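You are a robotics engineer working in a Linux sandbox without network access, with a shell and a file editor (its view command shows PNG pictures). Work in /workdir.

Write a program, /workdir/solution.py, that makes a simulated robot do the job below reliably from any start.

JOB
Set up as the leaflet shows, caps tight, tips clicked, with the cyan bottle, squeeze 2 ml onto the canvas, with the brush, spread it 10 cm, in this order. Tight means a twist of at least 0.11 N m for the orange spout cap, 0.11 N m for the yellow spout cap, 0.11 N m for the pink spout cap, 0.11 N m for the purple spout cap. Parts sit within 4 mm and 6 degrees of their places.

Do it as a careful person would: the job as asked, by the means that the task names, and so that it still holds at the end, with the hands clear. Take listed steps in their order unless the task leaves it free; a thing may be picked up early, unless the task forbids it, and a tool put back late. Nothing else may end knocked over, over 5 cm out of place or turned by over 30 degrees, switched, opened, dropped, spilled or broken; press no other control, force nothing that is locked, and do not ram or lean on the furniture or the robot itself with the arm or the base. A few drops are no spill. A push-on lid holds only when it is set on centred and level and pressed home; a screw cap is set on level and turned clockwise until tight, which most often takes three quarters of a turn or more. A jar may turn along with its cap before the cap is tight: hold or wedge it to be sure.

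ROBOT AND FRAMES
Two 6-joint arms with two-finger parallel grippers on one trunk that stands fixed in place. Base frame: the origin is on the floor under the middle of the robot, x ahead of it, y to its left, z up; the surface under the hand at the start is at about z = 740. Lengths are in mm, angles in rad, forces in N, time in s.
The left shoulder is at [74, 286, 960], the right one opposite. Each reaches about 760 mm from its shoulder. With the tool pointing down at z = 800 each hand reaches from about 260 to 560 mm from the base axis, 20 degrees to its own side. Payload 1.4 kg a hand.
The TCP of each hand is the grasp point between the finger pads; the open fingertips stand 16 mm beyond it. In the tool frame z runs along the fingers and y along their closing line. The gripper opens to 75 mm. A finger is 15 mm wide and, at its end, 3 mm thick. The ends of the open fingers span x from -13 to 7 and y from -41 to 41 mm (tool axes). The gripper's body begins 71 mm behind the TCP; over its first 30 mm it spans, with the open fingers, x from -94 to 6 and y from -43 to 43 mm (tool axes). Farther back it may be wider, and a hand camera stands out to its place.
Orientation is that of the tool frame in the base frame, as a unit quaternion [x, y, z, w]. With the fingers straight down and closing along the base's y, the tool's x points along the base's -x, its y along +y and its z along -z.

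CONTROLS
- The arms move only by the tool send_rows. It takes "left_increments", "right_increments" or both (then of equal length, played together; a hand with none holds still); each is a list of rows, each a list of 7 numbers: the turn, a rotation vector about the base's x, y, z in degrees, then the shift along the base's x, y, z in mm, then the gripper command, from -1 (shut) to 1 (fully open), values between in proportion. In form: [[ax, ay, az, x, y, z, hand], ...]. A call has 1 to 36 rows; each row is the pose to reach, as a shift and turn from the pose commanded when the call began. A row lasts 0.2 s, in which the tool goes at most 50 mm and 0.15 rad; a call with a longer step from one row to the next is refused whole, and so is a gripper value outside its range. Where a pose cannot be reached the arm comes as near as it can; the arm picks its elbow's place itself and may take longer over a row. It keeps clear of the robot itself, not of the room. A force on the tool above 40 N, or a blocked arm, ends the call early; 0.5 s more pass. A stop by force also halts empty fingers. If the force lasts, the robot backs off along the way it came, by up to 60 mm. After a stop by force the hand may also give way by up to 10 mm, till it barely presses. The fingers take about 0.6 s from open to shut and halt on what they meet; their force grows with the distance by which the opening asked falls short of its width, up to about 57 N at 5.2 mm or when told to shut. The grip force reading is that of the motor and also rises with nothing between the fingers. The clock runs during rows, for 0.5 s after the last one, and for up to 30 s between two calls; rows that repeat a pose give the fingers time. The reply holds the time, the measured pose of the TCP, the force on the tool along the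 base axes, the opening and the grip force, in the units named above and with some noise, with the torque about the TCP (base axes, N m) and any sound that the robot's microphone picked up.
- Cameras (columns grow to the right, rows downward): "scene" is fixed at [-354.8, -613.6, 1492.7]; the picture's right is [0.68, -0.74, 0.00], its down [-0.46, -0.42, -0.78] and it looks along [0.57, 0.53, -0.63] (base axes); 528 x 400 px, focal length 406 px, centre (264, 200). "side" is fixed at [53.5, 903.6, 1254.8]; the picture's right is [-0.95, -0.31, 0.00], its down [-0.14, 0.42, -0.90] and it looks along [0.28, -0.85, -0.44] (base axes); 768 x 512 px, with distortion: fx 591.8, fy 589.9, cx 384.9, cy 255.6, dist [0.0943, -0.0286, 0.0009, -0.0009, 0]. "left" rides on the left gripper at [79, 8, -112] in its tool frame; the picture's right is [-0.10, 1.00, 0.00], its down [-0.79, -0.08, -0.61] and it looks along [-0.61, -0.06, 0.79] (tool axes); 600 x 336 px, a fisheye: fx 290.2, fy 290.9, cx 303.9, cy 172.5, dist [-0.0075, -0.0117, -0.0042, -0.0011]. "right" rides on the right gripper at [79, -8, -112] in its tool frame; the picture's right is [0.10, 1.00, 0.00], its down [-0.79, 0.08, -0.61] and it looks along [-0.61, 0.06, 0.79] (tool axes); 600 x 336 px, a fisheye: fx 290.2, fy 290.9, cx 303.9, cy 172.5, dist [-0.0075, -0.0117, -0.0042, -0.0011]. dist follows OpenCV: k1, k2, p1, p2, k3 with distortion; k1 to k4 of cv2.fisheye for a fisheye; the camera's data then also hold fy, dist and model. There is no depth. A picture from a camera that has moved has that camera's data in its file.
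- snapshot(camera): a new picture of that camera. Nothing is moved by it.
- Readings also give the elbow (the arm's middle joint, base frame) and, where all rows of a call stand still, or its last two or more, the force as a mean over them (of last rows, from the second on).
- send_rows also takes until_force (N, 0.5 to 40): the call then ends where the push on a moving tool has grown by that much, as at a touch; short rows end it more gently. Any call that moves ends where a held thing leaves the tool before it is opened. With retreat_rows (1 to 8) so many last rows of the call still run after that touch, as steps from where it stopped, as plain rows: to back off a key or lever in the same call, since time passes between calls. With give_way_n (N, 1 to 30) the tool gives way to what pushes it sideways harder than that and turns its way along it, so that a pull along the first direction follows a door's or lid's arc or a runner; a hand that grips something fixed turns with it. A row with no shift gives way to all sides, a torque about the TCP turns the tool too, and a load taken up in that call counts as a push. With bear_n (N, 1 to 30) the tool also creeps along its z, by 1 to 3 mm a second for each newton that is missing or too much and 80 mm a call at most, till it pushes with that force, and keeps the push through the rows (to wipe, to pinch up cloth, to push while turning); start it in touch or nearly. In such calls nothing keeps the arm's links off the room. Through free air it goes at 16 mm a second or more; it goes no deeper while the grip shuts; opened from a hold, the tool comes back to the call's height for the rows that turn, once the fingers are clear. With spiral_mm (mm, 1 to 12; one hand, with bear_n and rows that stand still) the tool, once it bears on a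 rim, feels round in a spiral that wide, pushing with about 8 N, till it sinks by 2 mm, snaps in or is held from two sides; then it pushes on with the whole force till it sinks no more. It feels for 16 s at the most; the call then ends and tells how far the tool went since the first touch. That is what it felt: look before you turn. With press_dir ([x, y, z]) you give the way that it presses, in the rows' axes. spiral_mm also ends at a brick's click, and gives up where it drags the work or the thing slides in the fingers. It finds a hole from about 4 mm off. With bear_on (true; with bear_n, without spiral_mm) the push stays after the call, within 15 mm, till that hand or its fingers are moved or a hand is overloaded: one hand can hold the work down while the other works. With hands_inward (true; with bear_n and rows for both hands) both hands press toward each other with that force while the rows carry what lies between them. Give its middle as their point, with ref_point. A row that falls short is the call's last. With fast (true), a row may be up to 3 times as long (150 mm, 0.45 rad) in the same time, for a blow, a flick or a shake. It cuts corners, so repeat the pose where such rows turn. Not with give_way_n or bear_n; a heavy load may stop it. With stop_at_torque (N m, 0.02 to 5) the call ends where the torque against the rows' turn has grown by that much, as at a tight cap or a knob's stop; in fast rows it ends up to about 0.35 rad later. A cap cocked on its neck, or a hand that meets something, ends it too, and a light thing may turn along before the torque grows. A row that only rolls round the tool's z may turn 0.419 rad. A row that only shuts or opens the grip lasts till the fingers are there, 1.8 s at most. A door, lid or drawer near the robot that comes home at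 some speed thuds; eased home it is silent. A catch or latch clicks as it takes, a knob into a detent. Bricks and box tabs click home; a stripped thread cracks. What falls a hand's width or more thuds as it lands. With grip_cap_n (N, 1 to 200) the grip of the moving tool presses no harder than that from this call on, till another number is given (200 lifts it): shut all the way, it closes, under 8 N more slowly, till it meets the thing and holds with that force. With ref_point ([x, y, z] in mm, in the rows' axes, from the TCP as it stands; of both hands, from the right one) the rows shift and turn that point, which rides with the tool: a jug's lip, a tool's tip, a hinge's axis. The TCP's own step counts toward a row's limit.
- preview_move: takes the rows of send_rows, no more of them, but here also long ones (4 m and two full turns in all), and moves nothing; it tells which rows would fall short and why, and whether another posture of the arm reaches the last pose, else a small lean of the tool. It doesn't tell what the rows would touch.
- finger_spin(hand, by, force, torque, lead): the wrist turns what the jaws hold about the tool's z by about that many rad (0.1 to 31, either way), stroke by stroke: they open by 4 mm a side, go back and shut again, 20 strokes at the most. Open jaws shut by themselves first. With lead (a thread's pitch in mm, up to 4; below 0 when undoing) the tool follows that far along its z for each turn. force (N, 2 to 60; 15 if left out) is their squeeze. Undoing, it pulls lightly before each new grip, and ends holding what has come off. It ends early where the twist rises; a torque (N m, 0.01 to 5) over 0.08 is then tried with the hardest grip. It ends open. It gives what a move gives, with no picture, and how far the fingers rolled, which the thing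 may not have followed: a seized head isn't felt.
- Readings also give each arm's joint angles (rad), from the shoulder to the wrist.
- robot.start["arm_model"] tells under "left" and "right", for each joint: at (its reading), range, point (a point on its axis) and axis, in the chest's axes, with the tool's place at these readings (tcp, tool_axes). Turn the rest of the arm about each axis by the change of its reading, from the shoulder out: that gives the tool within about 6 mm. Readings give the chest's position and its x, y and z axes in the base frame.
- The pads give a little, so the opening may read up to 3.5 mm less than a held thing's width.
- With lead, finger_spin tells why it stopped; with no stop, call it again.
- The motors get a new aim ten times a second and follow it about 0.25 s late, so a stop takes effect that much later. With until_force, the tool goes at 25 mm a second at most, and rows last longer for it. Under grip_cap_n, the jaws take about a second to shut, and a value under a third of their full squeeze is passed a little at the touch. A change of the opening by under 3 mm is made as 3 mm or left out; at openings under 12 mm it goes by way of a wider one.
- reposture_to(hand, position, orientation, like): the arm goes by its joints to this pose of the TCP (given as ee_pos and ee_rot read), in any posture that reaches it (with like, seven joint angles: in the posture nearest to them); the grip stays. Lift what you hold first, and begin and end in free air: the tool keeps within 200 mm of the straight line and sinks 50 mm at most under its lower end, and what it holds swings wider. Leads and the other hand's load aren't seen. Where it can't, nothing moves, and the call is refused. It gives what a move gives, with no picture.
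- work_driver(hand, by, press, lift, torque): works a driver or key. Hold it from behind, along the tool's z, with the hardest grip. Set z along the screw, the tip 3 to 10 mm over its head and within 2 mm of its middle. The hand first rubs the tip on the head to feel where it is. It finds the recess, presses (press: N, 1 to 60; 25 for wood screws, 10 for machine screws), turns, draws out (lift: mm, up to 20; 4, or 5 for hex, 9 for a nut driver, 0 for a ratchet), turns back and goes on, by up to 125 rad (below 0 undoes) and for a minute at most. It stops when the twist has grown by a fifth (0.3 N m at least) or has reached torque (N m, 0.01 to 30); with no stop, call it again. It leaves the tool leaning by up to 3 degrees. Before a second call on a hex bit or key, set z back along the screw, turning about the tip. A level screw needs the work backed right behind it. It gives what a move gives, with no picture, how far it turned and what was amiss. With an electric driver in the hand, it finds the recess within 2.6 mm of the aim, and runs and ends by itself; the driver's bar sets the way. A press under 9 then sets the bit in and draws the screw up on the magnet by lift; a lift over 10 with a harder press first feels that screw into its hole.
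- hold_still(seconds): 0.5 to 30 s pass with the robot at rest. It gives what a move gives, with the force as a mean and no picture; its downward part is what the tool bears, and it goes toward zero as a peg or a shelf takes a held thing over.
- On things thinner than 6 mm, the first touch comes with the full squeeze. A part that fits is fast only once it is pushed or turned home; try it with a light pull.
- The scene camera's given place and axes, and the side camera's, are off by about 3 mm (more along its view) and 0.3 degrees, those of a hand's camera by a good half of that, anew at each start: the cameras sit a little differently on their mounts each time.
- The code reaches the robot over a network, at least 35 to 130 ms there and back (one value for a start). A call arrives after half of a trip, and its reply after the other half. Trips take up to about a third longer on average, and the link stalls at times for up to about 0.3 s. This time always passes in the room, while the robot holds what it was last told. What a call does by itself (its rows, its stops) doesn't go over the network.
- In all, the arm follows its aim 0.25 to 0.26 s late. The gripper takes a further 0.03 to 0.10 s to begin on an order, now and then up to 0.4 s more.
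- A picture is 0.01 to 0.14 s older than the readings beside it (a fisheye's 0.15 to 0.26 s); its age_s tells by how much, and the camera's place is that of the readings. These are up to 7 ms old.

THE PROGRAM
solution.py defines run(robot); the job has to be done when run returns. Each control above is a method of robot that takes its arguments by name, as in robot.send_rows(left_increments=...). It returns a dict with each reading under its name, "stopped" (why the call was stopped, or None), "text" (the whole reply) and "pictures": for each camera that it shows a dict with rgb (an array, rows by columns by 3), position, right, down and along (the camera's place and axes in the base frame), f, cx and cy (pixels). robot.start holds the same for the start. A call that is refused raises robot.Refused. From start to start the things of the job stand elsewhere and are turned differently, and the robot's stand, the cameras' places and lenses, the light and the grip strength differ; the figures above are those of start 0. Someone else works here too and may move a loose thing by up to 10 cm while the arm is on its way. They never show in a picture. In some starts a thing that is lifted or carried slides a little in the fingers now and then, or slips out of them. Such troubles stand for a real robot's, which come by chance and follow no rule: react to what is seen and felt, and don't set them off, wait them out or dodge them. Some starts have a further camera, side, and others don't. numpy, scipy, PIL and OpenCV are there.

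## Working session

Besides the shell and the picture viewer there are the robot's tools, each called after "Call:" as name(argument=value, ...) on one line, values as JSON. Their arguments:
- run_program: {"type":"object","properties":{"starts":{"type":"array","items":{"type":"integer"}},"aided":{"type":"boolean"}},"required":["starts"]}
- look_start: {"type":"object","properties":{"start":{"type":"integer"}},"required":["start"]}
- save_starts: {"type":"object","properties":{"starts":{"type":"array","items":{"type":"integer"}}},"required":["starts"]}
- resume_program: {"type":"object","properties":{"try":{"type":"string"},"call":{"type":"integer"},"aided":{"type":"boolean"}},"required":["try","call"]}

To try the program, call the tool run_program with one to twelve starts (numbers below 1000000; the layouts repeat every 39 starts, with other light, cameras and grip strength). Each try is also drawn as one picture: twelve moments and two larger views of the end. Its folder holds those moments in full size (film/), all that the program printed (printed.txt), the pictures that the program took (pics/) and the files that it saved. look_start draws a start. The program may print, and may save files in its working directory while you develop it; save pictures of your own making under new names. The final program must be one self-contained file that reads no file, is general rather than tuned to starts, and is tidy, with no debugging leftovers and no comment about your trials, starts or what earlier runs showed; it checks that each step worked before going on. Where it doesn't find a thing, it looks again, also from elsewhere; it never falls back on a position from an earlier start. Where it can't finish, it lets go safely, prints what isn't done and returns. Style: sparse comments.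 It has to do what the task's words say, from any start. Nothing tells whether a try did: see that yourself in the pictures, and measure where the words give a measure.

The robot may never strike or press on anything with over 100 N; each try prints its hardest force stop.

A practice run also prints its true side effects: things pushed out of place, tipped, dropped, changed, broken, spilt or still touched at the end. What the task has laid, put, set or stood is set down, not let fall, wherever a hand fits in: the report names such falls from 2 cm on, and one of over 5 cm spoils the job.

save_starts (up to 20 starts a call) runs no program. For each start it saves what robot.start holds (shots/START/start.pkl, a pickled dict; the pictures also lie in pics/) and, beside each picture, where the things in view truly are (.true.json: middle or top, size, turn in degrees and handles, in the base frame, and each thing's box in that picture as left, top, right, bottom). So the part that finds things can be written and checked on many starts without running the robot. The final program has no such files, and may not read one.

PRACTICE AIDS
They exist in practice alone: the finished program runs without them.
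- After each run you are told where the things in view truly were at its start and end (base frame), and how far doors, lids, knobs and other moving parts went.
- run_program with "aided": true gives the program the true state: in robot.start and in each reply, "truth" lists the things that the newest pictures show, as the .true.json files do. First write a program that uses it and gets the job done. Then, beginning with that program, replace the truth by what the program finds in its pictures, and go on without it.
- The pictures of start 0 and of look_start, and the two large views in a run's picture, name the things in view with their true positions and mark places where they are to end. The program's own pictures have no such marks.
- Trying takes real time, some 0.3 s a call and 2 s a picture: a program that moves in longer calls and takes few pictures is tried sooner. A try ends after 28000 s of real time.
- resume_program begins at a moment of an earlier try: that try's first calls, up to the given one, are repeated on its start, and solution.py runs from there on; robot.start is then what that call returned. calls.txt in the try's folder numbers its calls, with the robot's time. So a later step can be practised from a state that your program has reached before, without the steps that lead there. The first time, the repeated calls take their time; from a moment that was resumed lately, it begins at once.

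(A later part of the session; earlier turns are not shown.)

```bash
cd /workdir/w; sed -n 421,860p /workdir/solution.py
```

```text
# ---------------------------------------------------------------- the tray as a landmark

def tray_lines():
    """Points on the tray's lines, the way across each line, and its kind: frame, mat's edge, hole, rack's back."""
    rows = []
    for x, y in FRAMES:
        for side, along in grid((1, -1), np.linspace(-16, 16, 5)):
            rows += [(x + side * 25.2, y + along, MAT + 2.6, 1, 0, 0), (x + along, y + side * 25.2, MAT + 2.6, 0, 1, 0)]
    rows += [(-77.25, y, MAT, 1, 0, 1) for y in np.linspace(-150, 150, 24)]
    rows += [(x, side * 165.7, MAT, 0, -side, 1) for x, side in grid(np.linspace(-65, 70, 12), (1, -1))]
    for x, y in HOLES:
        for angle in np.arange(20) * np.pi / 10:
            c, s = np.cos(angle), np.sin(angle)
            rows.append((x + 23.1 * c, y + 23.1 * s, RACK_TOP, c, s, 2))
    rows += [(167.3, y, RACK_TOP, 1, 0, 3) for y in np.linspace(-160, 160, 24)]
    rows += [(x, side * 175.55, RACK_TOP, 0, side, 3) for x, side in grid(np.linspace(103, 158, 6), (1, -1))]
    rows = np.array(rows)
    return rows[:, :3], np.c_[rows[:, 3:5], np.zeros(len(rows))], rows[:, 5].astype(int)


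TRAY_POINTS, TRAY_ACROSS, TRAY_KINDS = tray_lines()
BARE_TABLE = np.vstack([grid(np.arange(-150, 280, 15), np.arange(-600, -200, 15), [TABLE]),
                        grid(np.arange(-170, 0, 15), np.arange(190, 480, 15), [TABLE]),
                        grid(np.arange(-180, -100, 15), np.arange(-200, 190, 15), [TABLE])])


def tray_match(view, tray, cameras, hidden):
    """How much the picture looks like the tray from each of the camera poses."""
    if "tray" not in view.cache:
        light, blue = view.layer("light"), view.layer("blue")
        dark = cv2.morphologyEx(light, cv2.MORPH_CLOSE, np.ones((25, 25), np.uint8)) - light
        view.cache["tray"] = [cv2.GaussianBlur(image * view.clear * (1 - hidden), (0, 0), 1.5)
                              for image in (dark, np.clip(blue, -0.3, 0.25))]
    dark, blue = view.cache["tray"]
    terms = [(dark, TRAY_POINTS[TRAY_KINDS == 0][::3], 3.0), (dark, np.c_[HOLES, np.full(5, RACK_TOP)], 0.7),
             (blue, grid(np.linspace(-68, 68, 5), np.linspace(-155, 155, 9), [MAT]), 1.5),
             (blue, grid((101, 160), np.linspace(-165, 165, 14), [RACK_TOP]), -1.0)]
    return sum(weight * view.sample(image, view.project(apply(tray, points), cameras)).mean(-1)
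               for image, points, weight in terms)


def search(score, covariance, count=800, rounds=8):
    """Cross-entropy search for the step with the best score."""
    rng = np.random.default_rng(0)
    mean, scale = np.zeros(len(covariance)), covariance * 2.0
    precision = np.linalg.inv(covariance)
    for _ in range(rounds):
        steps = rng.multivariate_normal(mean, scale, count)
        value = score(steps) - 0.004 * ((steps @ precision) * steps).sum(1)
        best = steps[np.argsort(-value)[:count // 8]]
        mean, scale = best.mean(0), 0.3 * scale + 0.7 * np.cov(best.T)
    return mean


def tray_edges(view, pose, tray, reach, hidden):
    points, across = apply(tray, TRAY_POINTS), TRAY_ACROSS @ tray[:3, :3].T
    pixels = view.project(points, pose)
    along = view.project(points + np.cross(across, (0, 0, 1)), pose) - pixels
    normals = along[:, ::-1] * (1, -1) / (norm(along)[:, None] + 1e-9)
    width = (normals * (view.project(points + across, pose) - pixels)).sum(1)
    normals *= np.sign(width)[:, None]
    steps, light, clear = view.profiles(view.layer("light"), pixels, normals, reach + 3)
    blue = view.profiles(view.layer("blue"), pixels, normals, reach + 3)[1]
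    ridge = np.clip(6 * np.abs(width), 3.0, 8.0).mean()
    kinds = TRAY_KINDS[:, None]
    score = np.select([kinds == 0, kinds == 2], [ndimage.gaussian_filter1d(light, ridge, order=2) * ridge ** 2,
                                                 ndimage.gaussian_filter1d(light, 1.5, order=1) * 2],
                      ndimage.gaussian_filter1d(blue, 1.5, order=1) * 2)
    offset, height, good = peaks(score[:, 5:-5], steps[5:-5])
    offset -= np.array([0.0, 0.31, -0.22, -0.22])[TRAY_KINDS]
    visible = clear.all(1) & (np.abs(width) > 0.15)
    if hidden is not None:
        visible &= view.sample(hidden, pixels, False) == 0
    good &= visible & (height > 0.025)
    return points[good], (pixels + offset[:, None] * normals)[good], normals[good], visible.sum()


def fit_camera(view, tray, start=None, hidden=None, reaches=(5, 3, 2)):
    """Refines a view's pose on the tray's lines. Gives pose, information, pull and the share of lines that fit."""
    pose = view.pose if start is None else start
    precision = np.linalg.inv(view.doubt)
    for reach in reaches:
        points, pixels, normals, visible = tray_edges(view, pose, tray, reach, hidden)
        if visible < 30:
            return None
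        for _ in range(3):
            residuals = ((view.project(points, nudged(pose, PROBES)) - pixels) * normals).sum(-1)
            residual, slope = residuals[0], (residuals[1:] - residuals[0]).T / PROBES.sum(0)
            weight = robust(residual, 0.22 * reach) / 0.7 ** 2
            information, pull = slope.T @ (slope * weight[:, None]), slope.T @ (weight * residual)
            step = -np.linalg.solve(information + precision, pull + precision @ difference(pose, view.pose))
            pose, pull = nudged(pose, step), pull + information @ step
    return pose, information, pull, (np.abs(residual) < 0.6).sum() / visible


# ---------------------------------------------------------------- things

class Piece:
    """A convex body. Its paint names the layer that shows its outline.

    An inlay is a mark on another piece; an empty piece fills with paint only when its thing is tipped over.
    """

    def __init__(self, points, paint=None, inlay=False, empty=False):
        self.points, self.paint, self.inlay, self.empty = np.asarray(points, float), paint, inlay, empty
        self.planes = np.unique(ConvexHull(self.points).equations.round(5), axis=0)


def drum(low, low_radius, high, high_radius, paint=None, **marks):
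    angle = np.arange(24) * np.pi / 12
    rings = [np.c_[r * np.cos(angle), r * np.sin(angle), np.full(24, z)] for z, r in ((low, low_radius), (high, high_radius))]
    return Piece(np.vstack(rings), paint, **marks)


def block(xs, ys, zs, paint=None):
    return Piece(grid(*(np.linspace(a, b, 2 + int(abs(b - a) // 40)) for a, b in (xs, ys)), zs), paint)


def oval_bar(sections, paint):
    angle = np.arange(12) * np.pi / 6
    return Piece(np.vstack([np.c_[np.full(12, x), wide * np.cos(angle), 7.5 + thick * np.sin(angle)]
                            for x, wide, thick in sections]), paint)


def pieces_of(kind, paint):
    """A thing's origin is under its middle; that of the brush is under its neck, with x toward the bristles."""
    if kind == "riser":
        body = Piece(np.vstack([grid((-h, h), (-h, h), [z]) for h, z in ((21.75, 5.7), (17.1, 55), (17.05, 59.2), (16, 60))]), paint)
        foot = np.vstack([grid((h - 9.4, h), (h - 9.4, h), [z]) for h, z in ((22.3, 0.9), (21.75, 5.7))])
        return [body] + [Piece(foot * (x, y, 1), paint) for x, y in grid((1, -1), (1, -1))]
    if kind == "bottle":
        return [drum(2.1, 21.9, 81.2, 21.9, paint), drum(81.2, 21.9, 90.8, 14.4, paint), drum(90.8, 14.4, 94.4, 14.2, paint),
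                drum(94.4, 11.8, 110, 11.8), drum(109.5, 9.3, 110, 9.3, paint, inlay=True)]
    if kind == "cap":
        return [drum(0.2, 16, 15.3, 16, paint), drum(15.3, 7.4, 29.3, 6.2, paint), drum(29.3, 3.3, 38.3, 2.9, paint),
                drum(38.3, 2.9, 40, 1.6, paint)]
    if kind == "tip":
        return [drum(0.2, 6.2, 15.5, 6.4, paint), drum(15.5, 6.4, 18.5, 4.3, paint)]
    if kind == "cup":
        return [drum(0, 20, 59.5, 25), drum(59.3, 23.5, 59.9, 23.5, paint, inlay=True)]
    if kind == "squeeze bottle":
        return [drum(0, 21.5, 84, 21.5, paint), drum(84, 22, 95, 22, paint, empty=True), drum(95, 22, 111, 13.5, paint, empty=True),
                drum(111, 16, 128, 16), drum(128, 4.5, 158, 2)]
    if kind == "canvas":
        return [block((-63.1, 63.1), (-126.6, 126.6), (-0.5, 17.6), paint)]
    if kind == "brush":
        return [oval_bar([(-88, 4, 3), (-84, 8.5, 5), (-74, 11, 6), (-55, 12.2, 6.5), (-35, 11.2, 6.3), (0, 8.2, 5.5)], paint),
                oval_bar([(0, 8.2, 5.5), (34, 18.5, 6.5)], paint), oval_bar([(34, 20, 7.5), (70, 20, 7.5)], "yellow"),
                block((70, 122), (-19.5, 19.5), (2, 13))]
    if kind == "stand":
        return [block((-45, 45), (53, 75), (0, 50)), block((-45, 45), (-75, -53), (0, 50)), block((-28, 28), (-53, 53), (0, 8))]
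    return [block((-87, 167), (-175, 175), (TABLE, MAT)), block((95, 167), (-175, 175), (MAT, RACK_TOP))]


# The height is that of the fingers' lowest corner; squeeze and weight are in N.
Grip = namedtuple("Grip", "width height squeeze weight")
GRIPS = {"riser": Grip(35.5, 46.0, 25.0, 0.1), "bottle": Grip(23.6, 97.0, 30.0, 1.0), "cap": Grip(32.0, 2.5, 30.0, 0.0),
         "spout": Grip(6.4, 33.0, 20.0, 0.0), "tip": Grip(13.0, 8.0, 200.0, 0.0), "cup": Grip(47.5, 42.0, 6.0, 0.1),
         "squeeze bottle": Grip(45.0, 52.0, 16.0, 1.0), "canvas": Grip(18.0, 0.0, 200.0, 1.0), "brush": Grip(20.0, 1.5, 200.0, 0.2)}
# The squeeze that holds the cyan bottle on its side and lets no paint out.
LIGHT = 2.0


class Thing:
    """A part of the kit. It rides on its carrier (the tray, a hand or another thing), if it has one."""

    def __init__(self, name, kind, paint=None, pieces=None):
        self.name, self.kind, self.paint, self.grip = name, kind, paint, GRIPS.get(kind)
        self.pieces = pieces or pieces_of(kind, paint)
        self.points = np.vstack([piece.points for piece in self.pieces])
        self.middle = (self.points.min(0) + self.points.max(0)) / 2
        self.radius = norm(self.points - self.middle).max()
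        self.carrier, self.local, self.doubt, self.home, self.site = None, None, None, None, None
        self.level = TABLE + 50 * (kind == "canvas")
        self.fold = {"riser": 4, "canvas": 1, "brush": 1}.get(kind, 36)
        self.convincing = 0.3 if kind == "cup" else 0.45
        self.lost = True

    @property
    def pose(self):
        return self.local if self.carrier is None or self.local is None else self.carrier.pose @ self.local

    @property
    def upright(self):
        return self.local is None or lean(self.pose) < 45 * DEG

    def attitudes(self):
        """The poses in which the thing can rest at the origin."""
        angles = {"riser": [95.3], "cup": [85.2], "cap": [90, 120], "canvas": [], "brush": []}.get(self.kind, [90])
        return [np.eye(4)] + [shift(0, 0, -apply(pose, self.points)[:, 2].min()) @ pose for pose in turn("y", np.array(angles) * DEG)]

    def bare(self):
        """The same shape, to be told by any edges along its unpainted pieces."""
        return Thing(self.name, self.kind, pieces=[Piece(piece.points, None if piece.paint else "plain", piece.inlay) for piece in self.pieces])

    def put(self, pose, carrier=None):
        self.carrier, self.local = carrier, pose if carrier is None else inverse(carrier.pose) @ pose

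    def rides_on(self, other):
        return self.carrier is other or isinstance(self.carrier, Thing) and self.carrier.rides_on(other)

    def hulls(self):
        return [apply(self.pose, piece.points) for piece in self.pieces]

    def balls(self):
        """Rows of centre and radius that roughly fill the thing."""
        low, high = self.points.min(0), self.points.max(0)
        counts = (high - low) // 44 * 2 + 1 + 2 * (np.arange(3) == 2)
        centres = low + (grid(*map(np.arange, counts)) + 0.5) / counts * (high - low)
        return np.c_[centres, np.maximum(-self.distance(centres, np.eye(4)), 0) + 6]

    def distance(self, points, pose=None):
        """How far points lie outside the thing; too little near its corners, and only rough when far."""
        local = apply(inverse(self.pose if pose is None else pose), points)
        distance = norm(local - np.clip(local, self.points.min(0), self.points.max(0)))
        near = distance < 60
        inside = np.min([(local[near] @ piece.planes[:, :3].T + piece.planes[:, 3]).max(-1) for piece in self.pieces], 0)
        distance[near] = np.where(distance[near] > 0, np.maximum(inside, distance[near]), inside)
        return distance


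def pierces(piece, eye, targets, grow, beyond):
    """Whether the rays from the eye to the targets (and on past them, with `beyond`) pass through a piece."""
    height = piece.planes[:, :3] @ eye + piece.planes[:, 3] - grow
    rate = (targets - eye) @ piece.planes[:, :3].T + 1e-12
    enter = np.where(rate < 0, -height / rate, 0.0).max(1)
    return (enter < np.where(rate > 0, -height / rate, np.inf).min(1)) & ((enter < 1) | beyond)


def outline(view, thing, pose, others=(), spacing=2.5):
    """Visible stretches of a thing's painted outline: (paint, points, outward normals, depth of paint) for each."""
    eye = apply(inverse(pose), view.eye)[0]
    distance = norm(thing.middle - eye)
    ahead = (thing.middle - eye) / distance
    across = np.linalg.svd(ahead[None])[2][1:]
    pixel = distance / view.focal[0]
    near = []
    for other in others:
        there = inverse(other.pose) @ pose
        offset = apply(inverse(there), other.middle)[0] - eye
        if other is not thing and norm(np.cross(offset, ahead)) < other.radius + thing.radius * max(offset @ ahead / distance, 1):
            near += [(piece, there, piece.paint) for piece in other.pieces if not piece.inlay]
    stretches = []
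    for piece in thing.pieces:
        depth = (piece.points - eye) @ ahead
        faint = piece.inlay and eye[2] - piece.points[0, 2] < 0.3 * distance or piece.empty and pose[2, 2] > 0.5
        if piece.paint is None or depth.min() < 10 or faint:
            continue
        flat = ((piece.points - eye) @ across.T / depth[:, None] * distance).astype(np.float32)
        order = cv2.convexHull(flat, returnPoints=False)[:, 0]
        corners, loop = piece.points[np.r_[order, order[0]]], flat[np.r_[order, order[0]]]
        length = np.r_[0, np.cumsum(norm(np.diff(loop, axis=0)))]
        count = int(np.clip(length[-1] / pixel / spacing, 24 if thing.kind == "tip" and length[-1] > 50 else 8, 80))
        at = (np.arange(count) + 0.5) / count * length[-1]
        points = np.stack([np.interp(at, length, c) for c in corners.T], 1)
        normals = np.cross(np.diff(corners, axis=0)[np.searchsorted(length, at) - 1], points - eye)
        normals *= np.sign((normals * (points - piece.points.mean(0))).sum(1))[:, None] / (norm(normals)[:, None] + 1e-9)
        outside = points + normals * pixel * 1.5
        shown = view.sees(apply(pose, outside)) & view.sees(apply(pose, points - normals * pixel * 1.5))
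        for other in thing.pieces:
            if other is not piece and not other.inlay and not piece.inlay:
                shown &= ~pierces(other, eye, outside, 0.0, True)
        for other, there, paint in near:
            shown &= ~pierces(other, apply(there, eye)[0], apply(there, points + (eye - points) * 4 / distance),
                              0.5 * pixel, ALIKE.get(paint, paint) == ALIKE.get(piece.paint, piece.paint))
        if shown.any():
            width = 2 * cv2.contourArea(loop) / length[-1]
            stretches.append((piece.paint, points[shown], normals[shown], np.clip(0.35 * width, 1.5 * pixel, 12 * pixel)))
    return stretches


def contrast(view, stretches, poses, deepest=np.inf):
    """The summed step of paint across an outline at each pose, and the number of its points."""
    total, count = np.zeros(poses.shape[:-2]), 0
    for paint, points, normals, depth in stretches:
        depth = min(depth, deepest)
        pairs = view.project(apply(poses, np.vstack([points - normals * depth, points + normals * depth * 0.8])))
        inner, outer = np.split(view.sample(view.layer(paint), pairs), 2, -1)
        steps = np.minimum(np.abs(inner - outer), 1) if paint == "plain" else inner - outer
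        total, count = total + steps.sum(-1), count + len(points)
    return total, count


def likeness(thing, pose, views, others, deepest=np.inf):
    """How well the pictures show a thing at a pose (up to 1), and on how many outline points that rests."""
    scores = np.array([contrast(view, outline(view, thing, pose, others), pose, deepest) for view in views], float)
    return scores[:, 0].sum() / max(scores[:, 1].sum(), 1), scores[:, 1].sum()


def thing_edges(view, thing, pose, others, reach):
    found = []
    for paint, points, normals, _ in outline(view, thing, pose, others):
        pixels = view.project(apply(pose, points))
        outward = view.project(apply(pose, points + normals)) - pixels
        outward /= norm(outward)[:, None] + 1e-9
        steps, share, clear = view.profiles(view.layer(paint), pixels, outward, reach + 2.5)
        if reach > 2.5 and paint != "hollow":
            offset, height, good = peaks(-ndimage.gaussian_filter1d(share, 2.0, order=1)[:, 4:-4], steps[4:-4])
            good &= height > 0.06
        else:
            tint = view.profiles(view.tint(paint), pixels, outward, reach + 2.5)[1]
            offset, height, good = peaks(-ndimage.gaussian_filter1d(tint, 1.5, order=1)[:, 4:-4], steps[4:-4])
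            good &= (share[:, :6].max(1) - share[:, -4:].min(1) > (0.1 if paint == "hollow" else 0.45))
        good &= clear[np.arange(len(good)), np.searchsorted(steps, offset + 1.5)]
        found.append(np.c_[points, pixels + (offset[:, None] + 0.35) * outward, outward][good])
    return np.vstack(found + [np.zeros((0, 7))])


def adjust(things, guesses, doubt, views, others, reaches=(6, 3, 2)):
    """Fits things and cameras together to the outlines in the views.

    The doubt covers the steps of the things, then those of the cameras. Gives all these poses and their covariance.
    """
    guesses = np.array([*guesses, *(view.pose for view in views)])
    steps, poses, covariance = np.zeros(len(doubt)), guesses, doubt
    for reach in reaches:
        sightings = [(i, j, view, thing_edges(view, thing, view.pose @ inverse(poses[j]) @ poses[i], others, reach))
                     for i, thing in enumerate(things) for j, view in enumerate(views, len(things))]
        for _ in range(3):
            curvature, pull = np.zeros_like(doubt), np.zeros_like(steps)
            for i, j, view, edges in sightings:
                if len(edges) < 4:
                    continue
                pixels = view.project(apply(nudged(poses[i], PROBES), edges[:, :3]), poses[j])
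                residuals = ((pixels - edges[:, 3:5]) * edges[:, 5:]).sum(-1)
                slope = np.zeros((len(edges), len(poses), 6))
                slope[:, i] = (residuals[1:] - residuals[0]).T / PROBES.sum(0)
                slope[:, j] = -slope[:, i] @ lever(poses[i, :3, 3] - poses[j, :3, 3])
                slope = slope.reshape(len(edges), -1)
                # Blur and shading grow and shift a whole outline by a part of a pixel.
                common = np.c_[np.full(len(edges), 0.35), 0.2 * edges[:, 5:]]
                noise = np.diag(0.7 ** 2 / robust(residuals[0], 0.35 * reach)) + common @ common.T
                weighted = np.linalg.solve(noise, slope).T
                curvature, pull = curvature + weighted @ slope, pull + weighted @ residuals[0]
            covariance = np.linalg.solve(np.eye(len(doubt)) + doubt @ curvature, doubt)
            steps = covariance @ (curvature @ steps - pull)
            poses = nudged(guesses, steps.reshape(-1, 6))
    return poses, covariance


def fit_thing(thing, guess, doubt, views, others, reaches=(6, 3, 2)):
    """Refines one thing's pose; gives it with its covariance."""
    poses, covariance = adjust([thing], [guess], block_diag(doubt, *(view.doubt for view in views)), views, others, reaches)
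    return poses[0], covariance[:6, :6]


def track(thing, doubt, views, others):
    """Searches widely around a thing's pose; gives the best one with its covariance."""
    outlines = [outline(view, thing, thing.pose, others, 5.0) for view in views]

    def score(steps):
        parts = [contrast(view, stretches, nudged(thing.pose, steps)) for view, stretches in zip(views, outlines)]
        return sum(total for total, _ in parts) / (3 + sum(count for _, count in parts))

    return fit_thing(thing, nudged(thing.pose, search(score, doubt, 400, 6)), doubt, views, others)


def resting(thing, slide):
    """The doubt of a thing that rests on a known level."""
    return spread((slide, slide, 0.3), (0.05, 0.05, 0.01 if thing.fold > 4 and thing.upright else 2 * slide))


HEADINGS = {"riser": np.arange(0, 90, 15), "canvas": np.arange(-30, 31, 6), "brush": np.arange(0, 360, 10)}


def blobs(thing, view, others):
    """Area and middle of the patches of a thing's paint that no other thing accounts for."""
    covers = ("brush", "squeeze bottle", "cup", "fingers") + ("tray", "canvas", "stand") * (thing.home is None)
    mask = (view.layer(thing.paint) > 0.6) & (view.clear > 0)
    mask &= view.silhouette([hull for other in others if other.paint == thing.paint or other.kind in covers
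                             for hull in other.hulls()], 2) == 0
    mask = cv2.morphologyEx(mask.astype(np.uint8), cv2.MORPH_OPEN, np.ones((2, 2), np.uint8))
    _, _, stats, centres = cv2.connectedComponentsWithStats(mask)
    return [(area, centre) for area, centre in zip(stats[1:, 4], centres[1:]) if area >= 10]


def candidates(thing, view, rests, others):
    """Where a thing might be, for each way of resting: (place on its level, poses to try, radius of doubt)."""
    for area, centre in blobs(thing, view, others):
        for level, attitude in rests:
            points = apply(attitude, np.vstack([piece.points for piece in thing.pieces
                                                if piece.paint == thing.paint and (lean(attitude) > 1 or not piece.empty)]))
            middle = (points.min(0) + points.max(0)) / 2
            place = view.on_level(centre, level + middle[2]) - (0, 0, middle[2])
            pixels = view.project(points + place - (*middle[:2], 0))
            ratio = area / max(cv2.contourArea(cv2.convexHull(pixels.astype(np.float32))), 1.0)
            if 0.2 < ratio < 3.5 and norm(place - view.eye) < 900:
                for angles in [HEADINGS.get(thing.kind, np.zeros(1))] if lean(attitude) < 1 else np.arange(0, 360, 15).reshape(2, -1):
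                    poses = shift(*place) @ turn("z", angles * DEG) @ shift(*-middle[:2]) @ attitude
                    yield place, poses, 5 + thing.radius * (0.5 if 0.6 < ratio < 1.3 else 0.9)


def find(thing, views, rests, others, allowed):
    """The best sighting of a thing, as (likeness, pose, covariance); None if there is none."""
    best, tried, steps = None, [], grid(*[np.linspace(-1, 1, 15)] * 2)
    for view in views:
        for place, guesses, radius in candidates(thing, view, rests, others):
            if not allowed(place) or any(norm(place[:2] - old) < 0.5 * thing.radius for old in tried):
                continue
            options = []
            for pose in guesses:
                poses = shift(*(steps * radius).T) @ pose
                total, count = contrast(view, outline(view, thing, pose, others, 5.0), poses)
                options.append((total.max() / (count + 3), poses[total.argmax()]))
            score, pose = max(options, key=lambda option: option[0])
            if score < 0.25:
                continue
            doubt = spread((10, 10, 0.3), (0.05, 0.05, 20 if len(guesses) > 1 else 0.01))
            if place[2] not in (TABLE, thing.level):
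                doubt = doubt + spread((0, 0, 2.5), (2.5, 2.5, 0))
            pose = fit_thing(thing, pose, doubt, [view], others, reaches=(8, 4))[0]
            pose, covariance = fit_thing(thing, pose, doubt, views, others)
            score, count = likeness(thing, pose, views, others)
            if len(rests) > 1:
                fine, (plain, weight) = likeness(thing, pose, views, others, 2.5)[0], likeness(thing.bare(), pose, views, others, 1.5)
                score = np.average([score, fine, plain], weights=(30, 30, min(weight, 30)))
            elif score > 0.3:
                tried.append(pose[:2, 3])
            score *= count / (count + 5)
            if allowed(np.r_[apply(pose, thing.middle)[0, :2], place[2]]) and (best is None or score > best[0]):
                best = score, pose, covariance
    return best


# The leaflet's pictures: place along its foot and up its face, half width and half height.
PRINTS = np.array([(150, 216, 40, 22), (50, 216, 40, 22), (-50, 218, 40, 24), (-150, 213, 32, 27), (152, 125, 32, 27),
                   (52, 125, 32, 27), (105, 44, 46, 34), (-98, 42, 52, 38), (105, 283, 100, 10)], float)


def find_leaflet(views, tray):
    """The pose of the middle of the leaflet's foot, from the ink of its pictures; None if they do not show."""
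    ring = np.exp(1j * np.arange(12) * np.pi / 6)
    y, z = (PRINTS[:, None, k] + PRINTS[:, None, k + 2] * np.r_[0.65 * part, 1.3 * part]
            for k, part in enumerate((ring.real, ring.imag)))
    points = apply(turn("y", 30 * DEG), np.c_[0 * y.ravel(), y.ravel(), z.ravel()])
    papers = [np.log(view.layer("colour").min(2) + 0.05) for view in views]
    best = np.array([250.0, -20.0, 0.0])
    for counts, strides in ((8, 20, 4), (10, 10, 4)), ((4, 3, 4), (3, 3, 1)):
        places = best + grid(*(np.arange(-count, count + 1) for count in counts)) * strides
        poses = tray @ shift(places[:, 0], places[:, 1], TABLE) @ turn("z", places[:, 2] * DEG)
```

```bash
cd /workdir/w; sed -n 861,1300p /workdir/solution.py
```

```text
        total, count = 0.0, 40.0
        for view, paper in zip(views, papers):
            pixels = view.project(apply(poses, points))
            inner, outer = np.split(view.sample(paper, pixels).reshape(len(poses), -1, 24), 2, -1)
            shown = np.minimum(*np.split(view.sample(view.clear, pixels, False).reshape(len(poses), -1, 24), 2, -1))
            total, count = total + (np.clip((outer - inner) / 0.25, -1, 1) * shown).sum((1, 2)), count + shown.sum((1, 2))
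        index = (total / count).argmax()
        best = places[index]
    return poses[index] if (total / count)[index] > 0.4 else None


# ---------------------------------------------------------------- moving an arm

STIFFNESS = np.array([80.0, 80.0, 80.0, 10.0, 10.0, 10.0])
FRICTION = np.array([4.5, 11.0, -11.0, 9.0, -5.0, 4.5]) * 1e-3
FINGER_BALLS = np.array([(3.5, 1.5, 14.5, 2), (-4, 1.5, 12.5, 2), (2.5, 2.5, 3, 3), (-12, 2.5, 1, 3), (1.5, 4, -11, 5),
                         (-10, 4, -11, 5), (-22, 3, -12, 5), (-2, 8, -28, 10), (-28, 5, -28, 9), (-7, 13, -50, 16),
                         (-35, 10, -52, 16), (-7, 13, -64, 16), (-55, 10, -64, 18)], float)
HAND_BALLS = np.vstack([np.c_[grid((-12, -44, -76), (-26, 0, 26), [-86]), np.full(9, 23)],
                        [(-44, 0, -115, 36), (-44, 0, -150, 38), (8, 0, -113, 13), (32, 0, -113, 12), (56, 0, -113, 12)]])


def ramp(length, stride):
    """Shares of a way for successive rows, easing in and out."""
    count = max(int(np.ceil(length / stride)), 1)
    speeds = np.r_[0.5, np.ones(count - 1), 0.5] if count < 3 else np.r_[0.35, 0.7, np.ones(count - 2), 0.65, 0.3]
    return np.cumsum(speeds) / speeds.sum()


class Arm:
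    """One arm. Its joints are springs with friction, so a force is made by aiming them past their goals."""

    def __init__(self, robot, calibration, side):
        self.robot, self.calibration, self.side, self.strength = robot, calibration, side, 0.0
        self.read(robot.start)
        self.goal, self.aim, self.opening = self.q, self.q, self.gap
        self.drift, self.trim, self.bias, self.bare_bias = np.zeros((4, 6))
        self.force, self.adrift, self.heard, self.shunned = np.zeros(3), False, "", []
        self.held, self.hold, self.grasp, self.held_gap = None, None, None, 0.0

    def read(self, reply):
        pose = rigid(reply[self.side + "_ee_pos"], Rotation.from_quat(reply[self.side + "_ee_rot"]).as_matrix())
        self.q = solve_joints(inverse(FEET[self.side]) @ pose)
        self.time, self.gap = reply["t"], reply[self.side + "_finger_gap"]
        self.strength = max(self.strength, reply[self.side + "_grip_force"])

    @property
    def pose(self):
        return self.calibration.tool(self.side, self.q, self.drift, self.trim)

    @property
    def target(self):
        return self.calibration.tool(self.side, self.goal, self.drift, self.trim)

    def motors(self, poses):
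        return self.calibration.motors(self.side, poses, self.drift, self.trim)

    def fingers(self):
        """The fingers as a thing that hides others; they are as dark as a hollow."""
        fingers = Thing("fingers", "fingers", pieces=[Piece(hull, "hollow") for hull in finger_hulls(self.gap)])
        fingers.put(self.pose)
        return fingers

    def balls(self, q, gap, load=True):
        """Centres and radii of balls that cover the fingers, the hand, what it holds, and the arm."""
        frames = links(q + self.calibration.joint_error(self.side, q, 0.0) + self.trim)
        shoulder, elbow, pitch, yaw, tool = (self.calibration.foot(self.side) @ frame for frame in frames)
        finger = FINGER_BALLS + (0, gap / 2, 0, 0)
        hand = np.vstack([np.stack([finger, finger * (1, -1, 1, 1)], 1).reshape(-1, 4), HAND_BALLS,
                          np.r_[self.calibration.mount(self.side)[:3, 3], 16]])
        if load and self.held is not None:
            filling = self.held.balls()
            hand = np.vstack([hand, np.c_[apply(self.held.local, filling[:, :3]), filling[:, 3]]])
        centres = [apply(tool, hand[:, :3]), apply(yaw, [(0, 0, 0), (0, 0, 35)]),
                   apply(pitch, [(0, 0, 0)]), apply(elbow @ turn("y", q[..., 2] - np.pi / 2), grid((0, 60, 120, 180), [0], [50])),
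                   apply(shoulder @ turn("y", q[..., 1]), grid([0], [0], (140, 200, 264)))]
        return np.concatenate(centres, -2), np.r_[hand[:, 3], np.full(10, 45.0)]

    def windup(self, q, force):
        """How far the aims must lead the joints for the tool to exert a force."""
        places = links(q[..., None, :] + np.vstack([np.zeros(6), np.eye(6) * 1e-5]))[-1][..., :3, 3]
        return ((places[..., 1:, :] - places[..., :1, :]) * force[..., None, :]).sum(-1) / 1e-2 / STIFFNESS

    def play(self, path, opening=None, force=None, rest=0, shake=0.0, **options):
        """Goes through joint angles, one set a row; tells whether it got through.

        Opening and force may be given for each row; a single force is built up evenly on the way.
        """
        path, force = np.array(path), self.force if force is None else np.asarray(force, float)
        if joint_room(path).min() < min(joint_room(self.goal), 0) - 0.01:
            self.shunned.append(path[joint_room(path).argmin()])
            raise Failed("a place is out of reach")
        forces = force if force.ndim > 1 else np.linspace(self.force, force, len(path) + 1)[1:]
        openings = np.broadcast_to(self.opening if opening is None else opening, len(path))
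        rows = np.c_[path + self.windup(path, forces) + self.bias + shake, openings]
        for q in path:
            self.drift, self.goal = np.clip(self.drift + (q - self.goal) / 0.0016, -1, 1), q
        self.force = forces[-1]
        return self.send(np.vstack([rows] + [rows[-1]] * rest), **options)

    def send(self, wanted, **options):
        """Sends rows of joint aims and opening, split where a step is too long."""
        rows, last = [], self.aim
        for aim, opening in zip(np.clip(wanted[:, :6], JOINT_LOW - 0.03, JOINT_HIGH + 0.03), wanted[:, 6]):
            step = difference(*links(np.array([aim, last]))[-1])
            count = 1 + int(max(norm(step[:3]) / 47, norm(step[3:]) / 0.14))
            rows += [np.r_[between, opening] for between in np.linspace(last, aim, count + 1)[1:]]
            last = aim
        self.heard = ""
        through = all(self.call(part, **options) for part in np.array_split(np.array(rows), 1 + (len(rows) - 1) // 36))
        if not through:
            self.find_aim(0 if self.held else self.gap + 4)
        if self.held and self.gap < 0.6 * self.held_gap:
            thing, pose = self.held, self.held.pose
            self.forget(shift(*pose[:2, 3], thing.level) @ turn("z", heading(pose)))
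            thing.lost = True
            raise Failed(f"the {thing.name} slipped from the fingers")
        return through

    def find_aim(self, opening):
        """A stop or a pose out of reach changes the robot's aim; the arm shows the new one once it is shaken to rest."""
        self.goal, self.aim, self.force, self.adrift = self.q, self.q + self.bias, np.zeros(3), False
        shake = np.outer(np.r_[np.linspace(2.3, 0.5, 10) * (-1) ** np.arange(10), 0], FRICTION)
        self.call(np.c_[self.aim + shake, np.full(len(shake), opening)])
        self.goal, self.aim = self.q, self.q + self.bias

    def call(self, rows, **options):
        steps = difference(links(rows[:, :6])[-1], links(self.aim)[-1])
        increments = np.c_[steps[:, 3:] / DEG, steps[:, :3], np.clip(rows[:, 6] / 37.5 - 1, -1, 1)]
        try:
            reply = self.robot.send_rows(**{self.side + "_increments": increments.tolist()}, **options)
        except self.robot.Refused as refusal:
            self.goal, self.force = self.q, np.zeros(3)
            raise Failed(f"a move was refused: {refusal}") from refusal
        self.read(reply)
        self.aim, self.opening = rows[-1, :6], rows[-1, 6]
        self.heard += " ".join(line for line in reply["text"].splitlines() if line.startswith("heard"))
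        if "out of reach" in reply["text"]:
            self.adrift = True
            self.shunned.append(self.goal)
        return not reply["stopped"]

    def follow(self, corners, stride, opening, rest):
        """Goes straight in joint space from corner to corner. Fingers open at once, but close only on arrival."""
        if self.adrift:
            self.find_aim(self.opening)
        corners = np.vstack([self.goal, corners])
        length = np.r_[0, np.cumsum(joint_way(corners[:-1], corners[1:]) + 1e-6)]
        at = ramp(length[-1], stride) * length[-1]
        if opening is not None:
            opening = np.where(np.arange(len(at)) < len(at) - 2, max(opening, self.opening), opening)
        return self.play(np.stack([np.interp(at, length, c) for c in corners.T], 1), opening, rest=rest)

    def glide(self, pose, stride=12.0, **options):
        """Goes straight to a pose."""
        step = difference(pose, self.target)
        shares = ramp(max(norm(step[:3]), 250 * norm(step[3:])), stride)
        return self.play(self.motors(nudged(self.target, shares[:, None] * step)), **options)

    def wiggle(self, path, amplitudes):
        """Goes along a path with a shake that takes the friction out of the joints."""
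        shake = np.outer(np.r_[amplitudes * (-1) ** np.arange(len(path)), 0], FRICTION)
        through = self.play(np.vstack([path, path[-1]]), shake=shake)
        self.drift = np.zeros(6)
        return through

    def settle(self, pose):
        """Comes to rest at a near pose, and learns from the miss."""
        if self.adrift:
            self.find_aim(self.opening)
        self.drift = np.zeros(6)
        want = self.motors(pose)
        lead = int(joint_way(self.goal, want) / 10)
        path = np.vstack([np.linspace(self.goal, want, lead + 2)[1:], np.tile(want, (10, 1))])
        if self.wiggle(path, np.r_[np.zeros(lead), np.linspace(2.3, 0.5, 11)]):
            miss = difference(pose, self.pose)
            if norm(miss[:3]) > 20:
                self.shunned.append(self.goal)
                raise Failed("something is in the hand's way")
            self.bias = self.bias + (not self.adrift) * np.interp(norm(miss[:2]), (0.8, 2.5), (0.3, 0.8)) * (want - self.q)

    def take(self, thing, hold, miss=np.eye(4)):
        thing.carrier, thing.local = self, inverse(hold @ miss)
        self.held, self.hold, self.grasp, self.held_gap, self.bare_bias = thing, hold, thing.local, self.gap, self.bias

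    def forget(self, pose, carrier=None):
        """Notes that the held thing is now at a pose of its own."""
        self.held.put(pose, carrier)
        self.held.doubt = resting(self.held, 2.0)
        self.held, self.bias = None, self.bare_bias

    def grip(self, opening, squeeze=None):
        return self.send(np.r_[self.aim, opening][None], **({} if squeeze is None else {"grip_cap_n": squeeze}))


def joint_way(a, b):
    """About how far the hand goes between two sets of joint angles."""
    return norm((a - b) * (450, 400, 350, 330, 330, 300))


# ---------------------------------------------------------------- what is known of the room

PARKED = {"left": np.array([0.35, 0.0, 1.6, 1.25, 0.0, 0.0]), "right": np.array([-0.15, 0.0, 1.6, 1.25, 0.0, 0.0])}
SURVEY = {"left": [(290, 90, 960, -35, -5), (290, 240, 960, -20, -8), (280, 380, 960, 10, -8), (420, 250, 960, -60, 25),
                   (380, 160, 940, -10, 15)],
          "right": [(290, -90, 975, 35, -3), (280, -270, 975, 20, -5), (270, -400, 975, -10, -5), (440, -320, 975, 0, 12),
                    (430, -230, 975, 65, 25), (400, -160, 975, 10, 15)]}


def postures():
    """Many tool poses from the arm's foot, from which to choose one to look from."""
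    q = np.random.default_rng(2).uniform((-1.3, -0.6, 0.6, -0.6, -1.1, -1.6), (1.3, 1.3, 2.4, 1.45, 1.1, 1.6), (150000, 6))
    tools = links(q[joint_room(q) > 0.06])[-1]
    return tools[(tools[:, 0, 3] > 130) & (np.abs(tools[:, 2, 3] - 50) < 150) & (tools[:, 2, 2] < -0.3)]


POSTURES = postures()


def in_sight(cameras, points, slack=0.0):
    """Whether points lie well within a hand camera's picture and clear of its fingers."""
    x, y, z = np.moveaxis(apply(inverse(cameras), points), -1, 0)
    return (np.abs(x) < (0.8 + 2 * slack) * z) & (y > -(0.42 + slack) * z) & (y * z < 0.6 * x ** 2 - (0.25 - slack / 2) * z ** 2) & (z > 170)


def crowding(clearance):
    return np.where(clearance > 0, (7 / (np.abs(clearance) + 1.5)) ** 2, np.inf)


class World:
    """The arms, the things, and the ways of looking at them and of moving among them."""

    def __init__(self, robot):
        self.robot, self.calibration = robot, Calibration()
        self.arms = [Arm(robot, self.calibration, side) for side in FEET]
        self.tray = Thing("tray", "tray")
        self.tray.put(self.calibration.tray())
        self.canvas, self.brush = Thing("canvas", "canvas", "marble"), Thing("brush", "brush", "orange")
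        self.cyan, self.cup = Thing("cyan bottle", "squeeze bottle", "teal"), Thing("drip cup", "cup", "hollow")
        self.risers = [Thing("riser", "riser", "sky") for _ in FRAMES]
        self.bottles, self.caps, self.tips = ([Thing(f"{colour} {kind}", kind, colour) for colour in COLOURS]
                                              for kind in ("bottle", "cap", "tip"))
        self.things = [self.canvas, self.brush, *self.risers, self.cyan, *self.bottles, self.cup, *self.caps, *self.tips]
        self.fixtures = [self.tray]
        self.plate = Thing("base plate", "room", pieces=[block((-90, 172), (-445, 445), (790, 862))])
        self.plate.put(np.eye(4))
        self.room = [self.plate]
        self.white = {}

    def other(self, arm):
        return self.arms[arm is self.arms[0]]

    def solids(self, *without):
        return [thing for thing in self.fixtures + self.things if thing.local is not None
                and not any(thing is left or thing.rides_on(left) for left in without)]

    def standing(self, *without):
        """What may hide a thing in a picture."""
        return ([thing for thing in self.solids(*without) if thing in self.fixtures or not thing.lost]
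                + [self.plate] + [arm.fingers() for arm in self.arms])

    def rests(self, thing):
        """The levels and attitudes in which to seek a thing; one that has been handled may have fallen."""
        if thing.home is None:
            return [(thing.level, np.eye(4))]
        levels = {TABLE, MAT + 2, RACK_TOP, thing.level, self.canvas.level + 17.6}
        rests = [(level, attitude) for level in levels for attitude in thing.attitudes()]
        rises = () if thing.site is None else {0, thing.site.depth}
        return rests + [(thing.site.pose[2, 3] + rise, np.eye(4)) for rise in rises]

    def has_room(self, thing, place, others):
        """Whether a thing could rest at a place: on the table, on another thing, or at the site it was meant for."""
        site = None if thing.site is None else thing.site.pose[:3, 3]
        if site is not None and norm(place - site) < 15 + thing.site.depth and -1 < place[2] - site[2] < thing.site.depth + 1:
            return True
        x, y = apply(inverse(self.tray.pose), place)[0, :2]
        below, above = np.min([other.distance(place + np.array([(0, 0, -2), (0, 0, 8)])) for other in others], 0)
        return -215 < x < 340 and abs(y) < 700 and above > 4 and (place[2] in (TABLE, thing.level) or below < 6)

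    # Looking

    def look(self, arm):
        """Takes a picture and learns from the tray in it where the camera is."""
        picture = self.robot.snapshot(camera=arm.side)["pictures"][arm.side]
        arm.q = solve_joints(inverse(FEET[arm.side]) @ View.stated_pose(picture) @ inverse(MOUNTS[arm.side]))
        view = View(picture, *self.calibration.expect(arm.side, arm.q, arm.drift))
        view.arm, view.q, view.drift = arm, arm.q, arm.drift
        view.clear &= 1 - view.silhouette(finger_hulls(arm.gap), 3, self.calibration.mount(arm.side))
        centres, radii = (rows[2 * len(FINGER_BALLS):] for rows in self.other(arm).balls(self.other(arm).q, 0, False))
        for pixel, size in zip(view.project(centres), radii / norm(centres - view.eye) * view.focal[0]):
            cv2.circle(view.clear, tuple(map(int, pixel)), int(1.1 * size) + 2, 0, -1)
        view.white = self.white.get(arm.side, view.white)
        view.placed = self.place_view(view)
        if view.placed:
            arm.trim = self.calibration.trim(arm.side, arm.q, arm.drift, view.pose)
            if arm.side not in self.white and view.balance(apply(self.tray.pose, BARE_TABLE)):
                self.white[arm.side] = view.white
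        else:
            view.pose = arm.pose @ self.calibration.mount(arm.side)
            view.doubt = spread(0.7, 0.15)
        return view

    def place_view(self, view):
        """Fits a view to the tray, which may have slid; tells whether that worked."""
        calibration, tray, state = self.calibration, self.tray.pose, (view.arm.side, view.q, view.drift)
        hidden = view.silhouette([hull for thing in self.solids() + [self.other(view.arm).fingers()]
                                  if thing is not self.tray and norm(thing.pose[:2, 3] - view.eye[:2]) < 700 for hull in thing.hulls()], 2)
        saved = calibration.covariance.copy()
        best = None
        for slide in (0, 4, 50):
            calibration.loosen_tray(slide, slide / 5)
            view.pose, view.doubt = calibration.expect(*state)
            vague = view.doubt.diagonal()[:3].max() > 3 ** 2 or view.doubt.diagonal()[3:].max() > (0.7 * DEG) ** 2
            start = None
            if view.doubt.diagonal()[:3].max() > 12 ** 2 or view.doubt.diagonal()[3:].max() > (1.2 * DEG) ** 2:
                start = nudged(view.pose, search(lambda x: tray_match(view, tray, nudged(view.pose, x), hidden), view.doubt))
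            fit = fit_camera(view, tray, start, hidden, (8, 5, 3, 2) if vague else (5, 3, 2))
            if fit is None:
                break
            step = difference(fit[0], view.pose)
            surprise = step @ np.linalg.solve(view.doubt, step)
            if fit[3] > (0.7 if slide > 10 else 0.55) and surprise < 25:
                best = fit
                break
        if best is None:
            calibration.covariance = saved
            view.pose, view.doubt = calibration.expect(*state)
            return False
        view.doubt = np.linalg.inv(np.linalg.inv(view.doubt) + best[1]) + spread(0.15, 0.03)
        view.pose = calibration.learn(*state, *best[:3])
        self.tray.put(calibration.tray())
        return True

    def seek(self, thing, views, within=np.inf):
        """Searches the views for a thing, near its last place if asked; tells whether it was found."""
        others = self.standing(thing)

        def allowed(place):
            return (thing.local is None or norm(place[:2] - thing.pose[:2, 3]) < within) and self.has_room(thing, place, others)

        found = find(thing, views, self.rests(thing), others, allowed)
        if found is None or found[0] < thing.convincing:
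            return False
        thing.put(found[1])
        thing.doubt, thing.lost = found[2], False
        return True

    def refit(self, thing, view, slide=4.0, wide=False):
        """Measures a standing thing anew. Gives None if it is out of sight, else whether it is there."""
        others = self.standing(thing)
        doubt = resting(thing, slide) + (0 if thing.home is None else thing.doubt)
        pose, doubt = track(thing, doubt, [view], others) if wide else fit_thing(thing, thing.pose, doubt, [view], others)
        score, count = likeness(thing, pose, [view], others)
        if count < 10:
            return None
        if score < thing.convincing:
            return False
        thing.put(pose, thing.carrier)
        thing.doubt, thing.lost = doubt, False
        return True

    def gauge(self, doubts, views):
        """Measures things together with the cameras; each has its own doubt against what carries it."""
        things = list(doubts)
        owners = things + [view.arm for view in views]
        poses = [thing.pose for thing in things] + [view.pose for view in views]
        chain = np.eye(6 * len(owners)).reshape(len(owners), 6, -1)
        for i, thing in enumerate(things):
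            if thing.carrier in owners:
                j = owners.index(thing.carrier)
                chain[i] += lever(poses[i][:3, 3] - poses[j][:3, 3]) @ chain[j]
                if j >= len(things):
                    poses[i] = poses[j] @ inverse(self.calibration.mount(thing.carrier.side)) @ thing.local
        chain = chain.reshape(6 * len(owners), -1)
        doubt = chain @ block_diag(*doubts.values(), *(view.doubt for view in views)) @ chain.T
        found, covariance = adjust(things, poses[:len(things)], doubt, views, self.standing())
        for view, pose in zip(views, found[len(things):]):
            view.pose, view.arm.trim = pose, self.calibration.trim(view.arm.side, view.q, view.drift, pose)
        for thing, pose in zip(things, found):
            thing.put(pose, thing.carrier)

    def look_both(self, arm):
        """A view from the other hand and one from this one, both placed against the tray as it is now."""
        first, tray = self.look(self.other(arm)), self.tray.pose
        second = self.look(arm)
        if first.placed:
            first.pose = self.tray.pose @ inverse(tray) @ first.pose
        return [first, second]

    def review(self, view):
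        """Checks the loose things in a view and follows those that have been moved."""
        for thing in self.things:
            if thing.carrier is None and not thing.lost and norm(thing.pose[:3, 3] - view.eye) < 480:
                score, count = likeness(thing, thing.pose, [view], self.standing(thing))
                if count >= 16 and score < 0.6 * thing.convincing and self.refit(thing, view) is False:
                    thing.lost = True
        for thing in self.things:
            if thing.lost and thing.home is None:
                self.seek(thing, [view], 140)

    def viewpoints(self, arm, middle, without, floor, across=None, margin=0.0, berth=None, marks=None):
        """Joint angles from which the hand's camera has a free sight of a place, and if it can of some marks, the best first.

        It looks from above, or else across the line of sight from another eye. With a margin, that much around
        the place must be clear of the other hand and of its load. With a berth, the arm keeps that far from
        the other one, also when that goes down.
        """
        partner, mount = self.other(arm), self.calibration.mount(arm.side)
        tools = np.vstack([arm.target[None], self.calibration.foot(arm.side) @ POSTURES])
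        tools = tools[in_sight(tools @ mount, middle)[:, 0] & (tools[:, 2, 3] > floor)]
        q, cameras = arm.motors(tools), tools @ mount
        eyes, (x, _, z) = cameras[:, :3, 3], apply(inverse(cameras), middle)[:, 0].T
        reach = norm(eyes - middle)
        rays = (middle - eyes) / reach[:, None]
        way = joint_way(q, arm.goal)
        cost = reach / 100 + np.abs(x / z) + way / 400 + (way > 5) + 0.25 * (q[:, 4:] ** 2).sum(1)
        if marks is not None:
            cost += 12 * (1 - in_sight(cameras, marks, 0.17).mean(1))
        if across is not None:
            sight = middle - across
            cost += 2.5 / (norm(np.cross(rays, sight / norm(sight))) + 0.01) + 4 * (rays[:, 2] + 0.5) ** 2
        else:
            cost += 4 * (1 + rays[:, 2])
        centres, radii = partner.balls(partner.q, partner.gap, margin > 0)
        along = (centres - middle) @ rays.T
        gaps = np.sqrt(np.maximum(norm(centres - middle)[:, None] ** 2 - np.minimum(along, 0) ** 2, 0)) - radii[:, None]
        cost += np.interp(gaps.min(0), (-3, 4 + margin, 12 + margin), (6, 1, 0))
        best = np.argsort(np.where(joint_room(q) > 0.03, cost, np.inf))[:400]
        q, eyes, cost = q[best], eyes[best], cost[best]
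        for other in self.solids(*self.arms, *without) + self.room[:2]:
            start, ends = apply(inverse(other.pose), middle)[0], apply(inverse(other.pose), eyes)
            for grow, price in (4.0, 4.0), (15.0, 1.0):
                cost += price * np.any([pierces(piece, start, ends, grow, False) for piece in other.pieces], 0)
        if len(q) == 0:
            return q
        roomy = self.clearance(arm, q, 30, partner=partner.held is not None) > 20
        for drop in (0, 40) if berth else ():
            roomy &= self.apart(arm.balls(q, 30), partner, partner.motors(shift(0, 0, -drop) @ partner.pose)) > berth
        return q[roomy][np.argsort(cost[roomy])]
```

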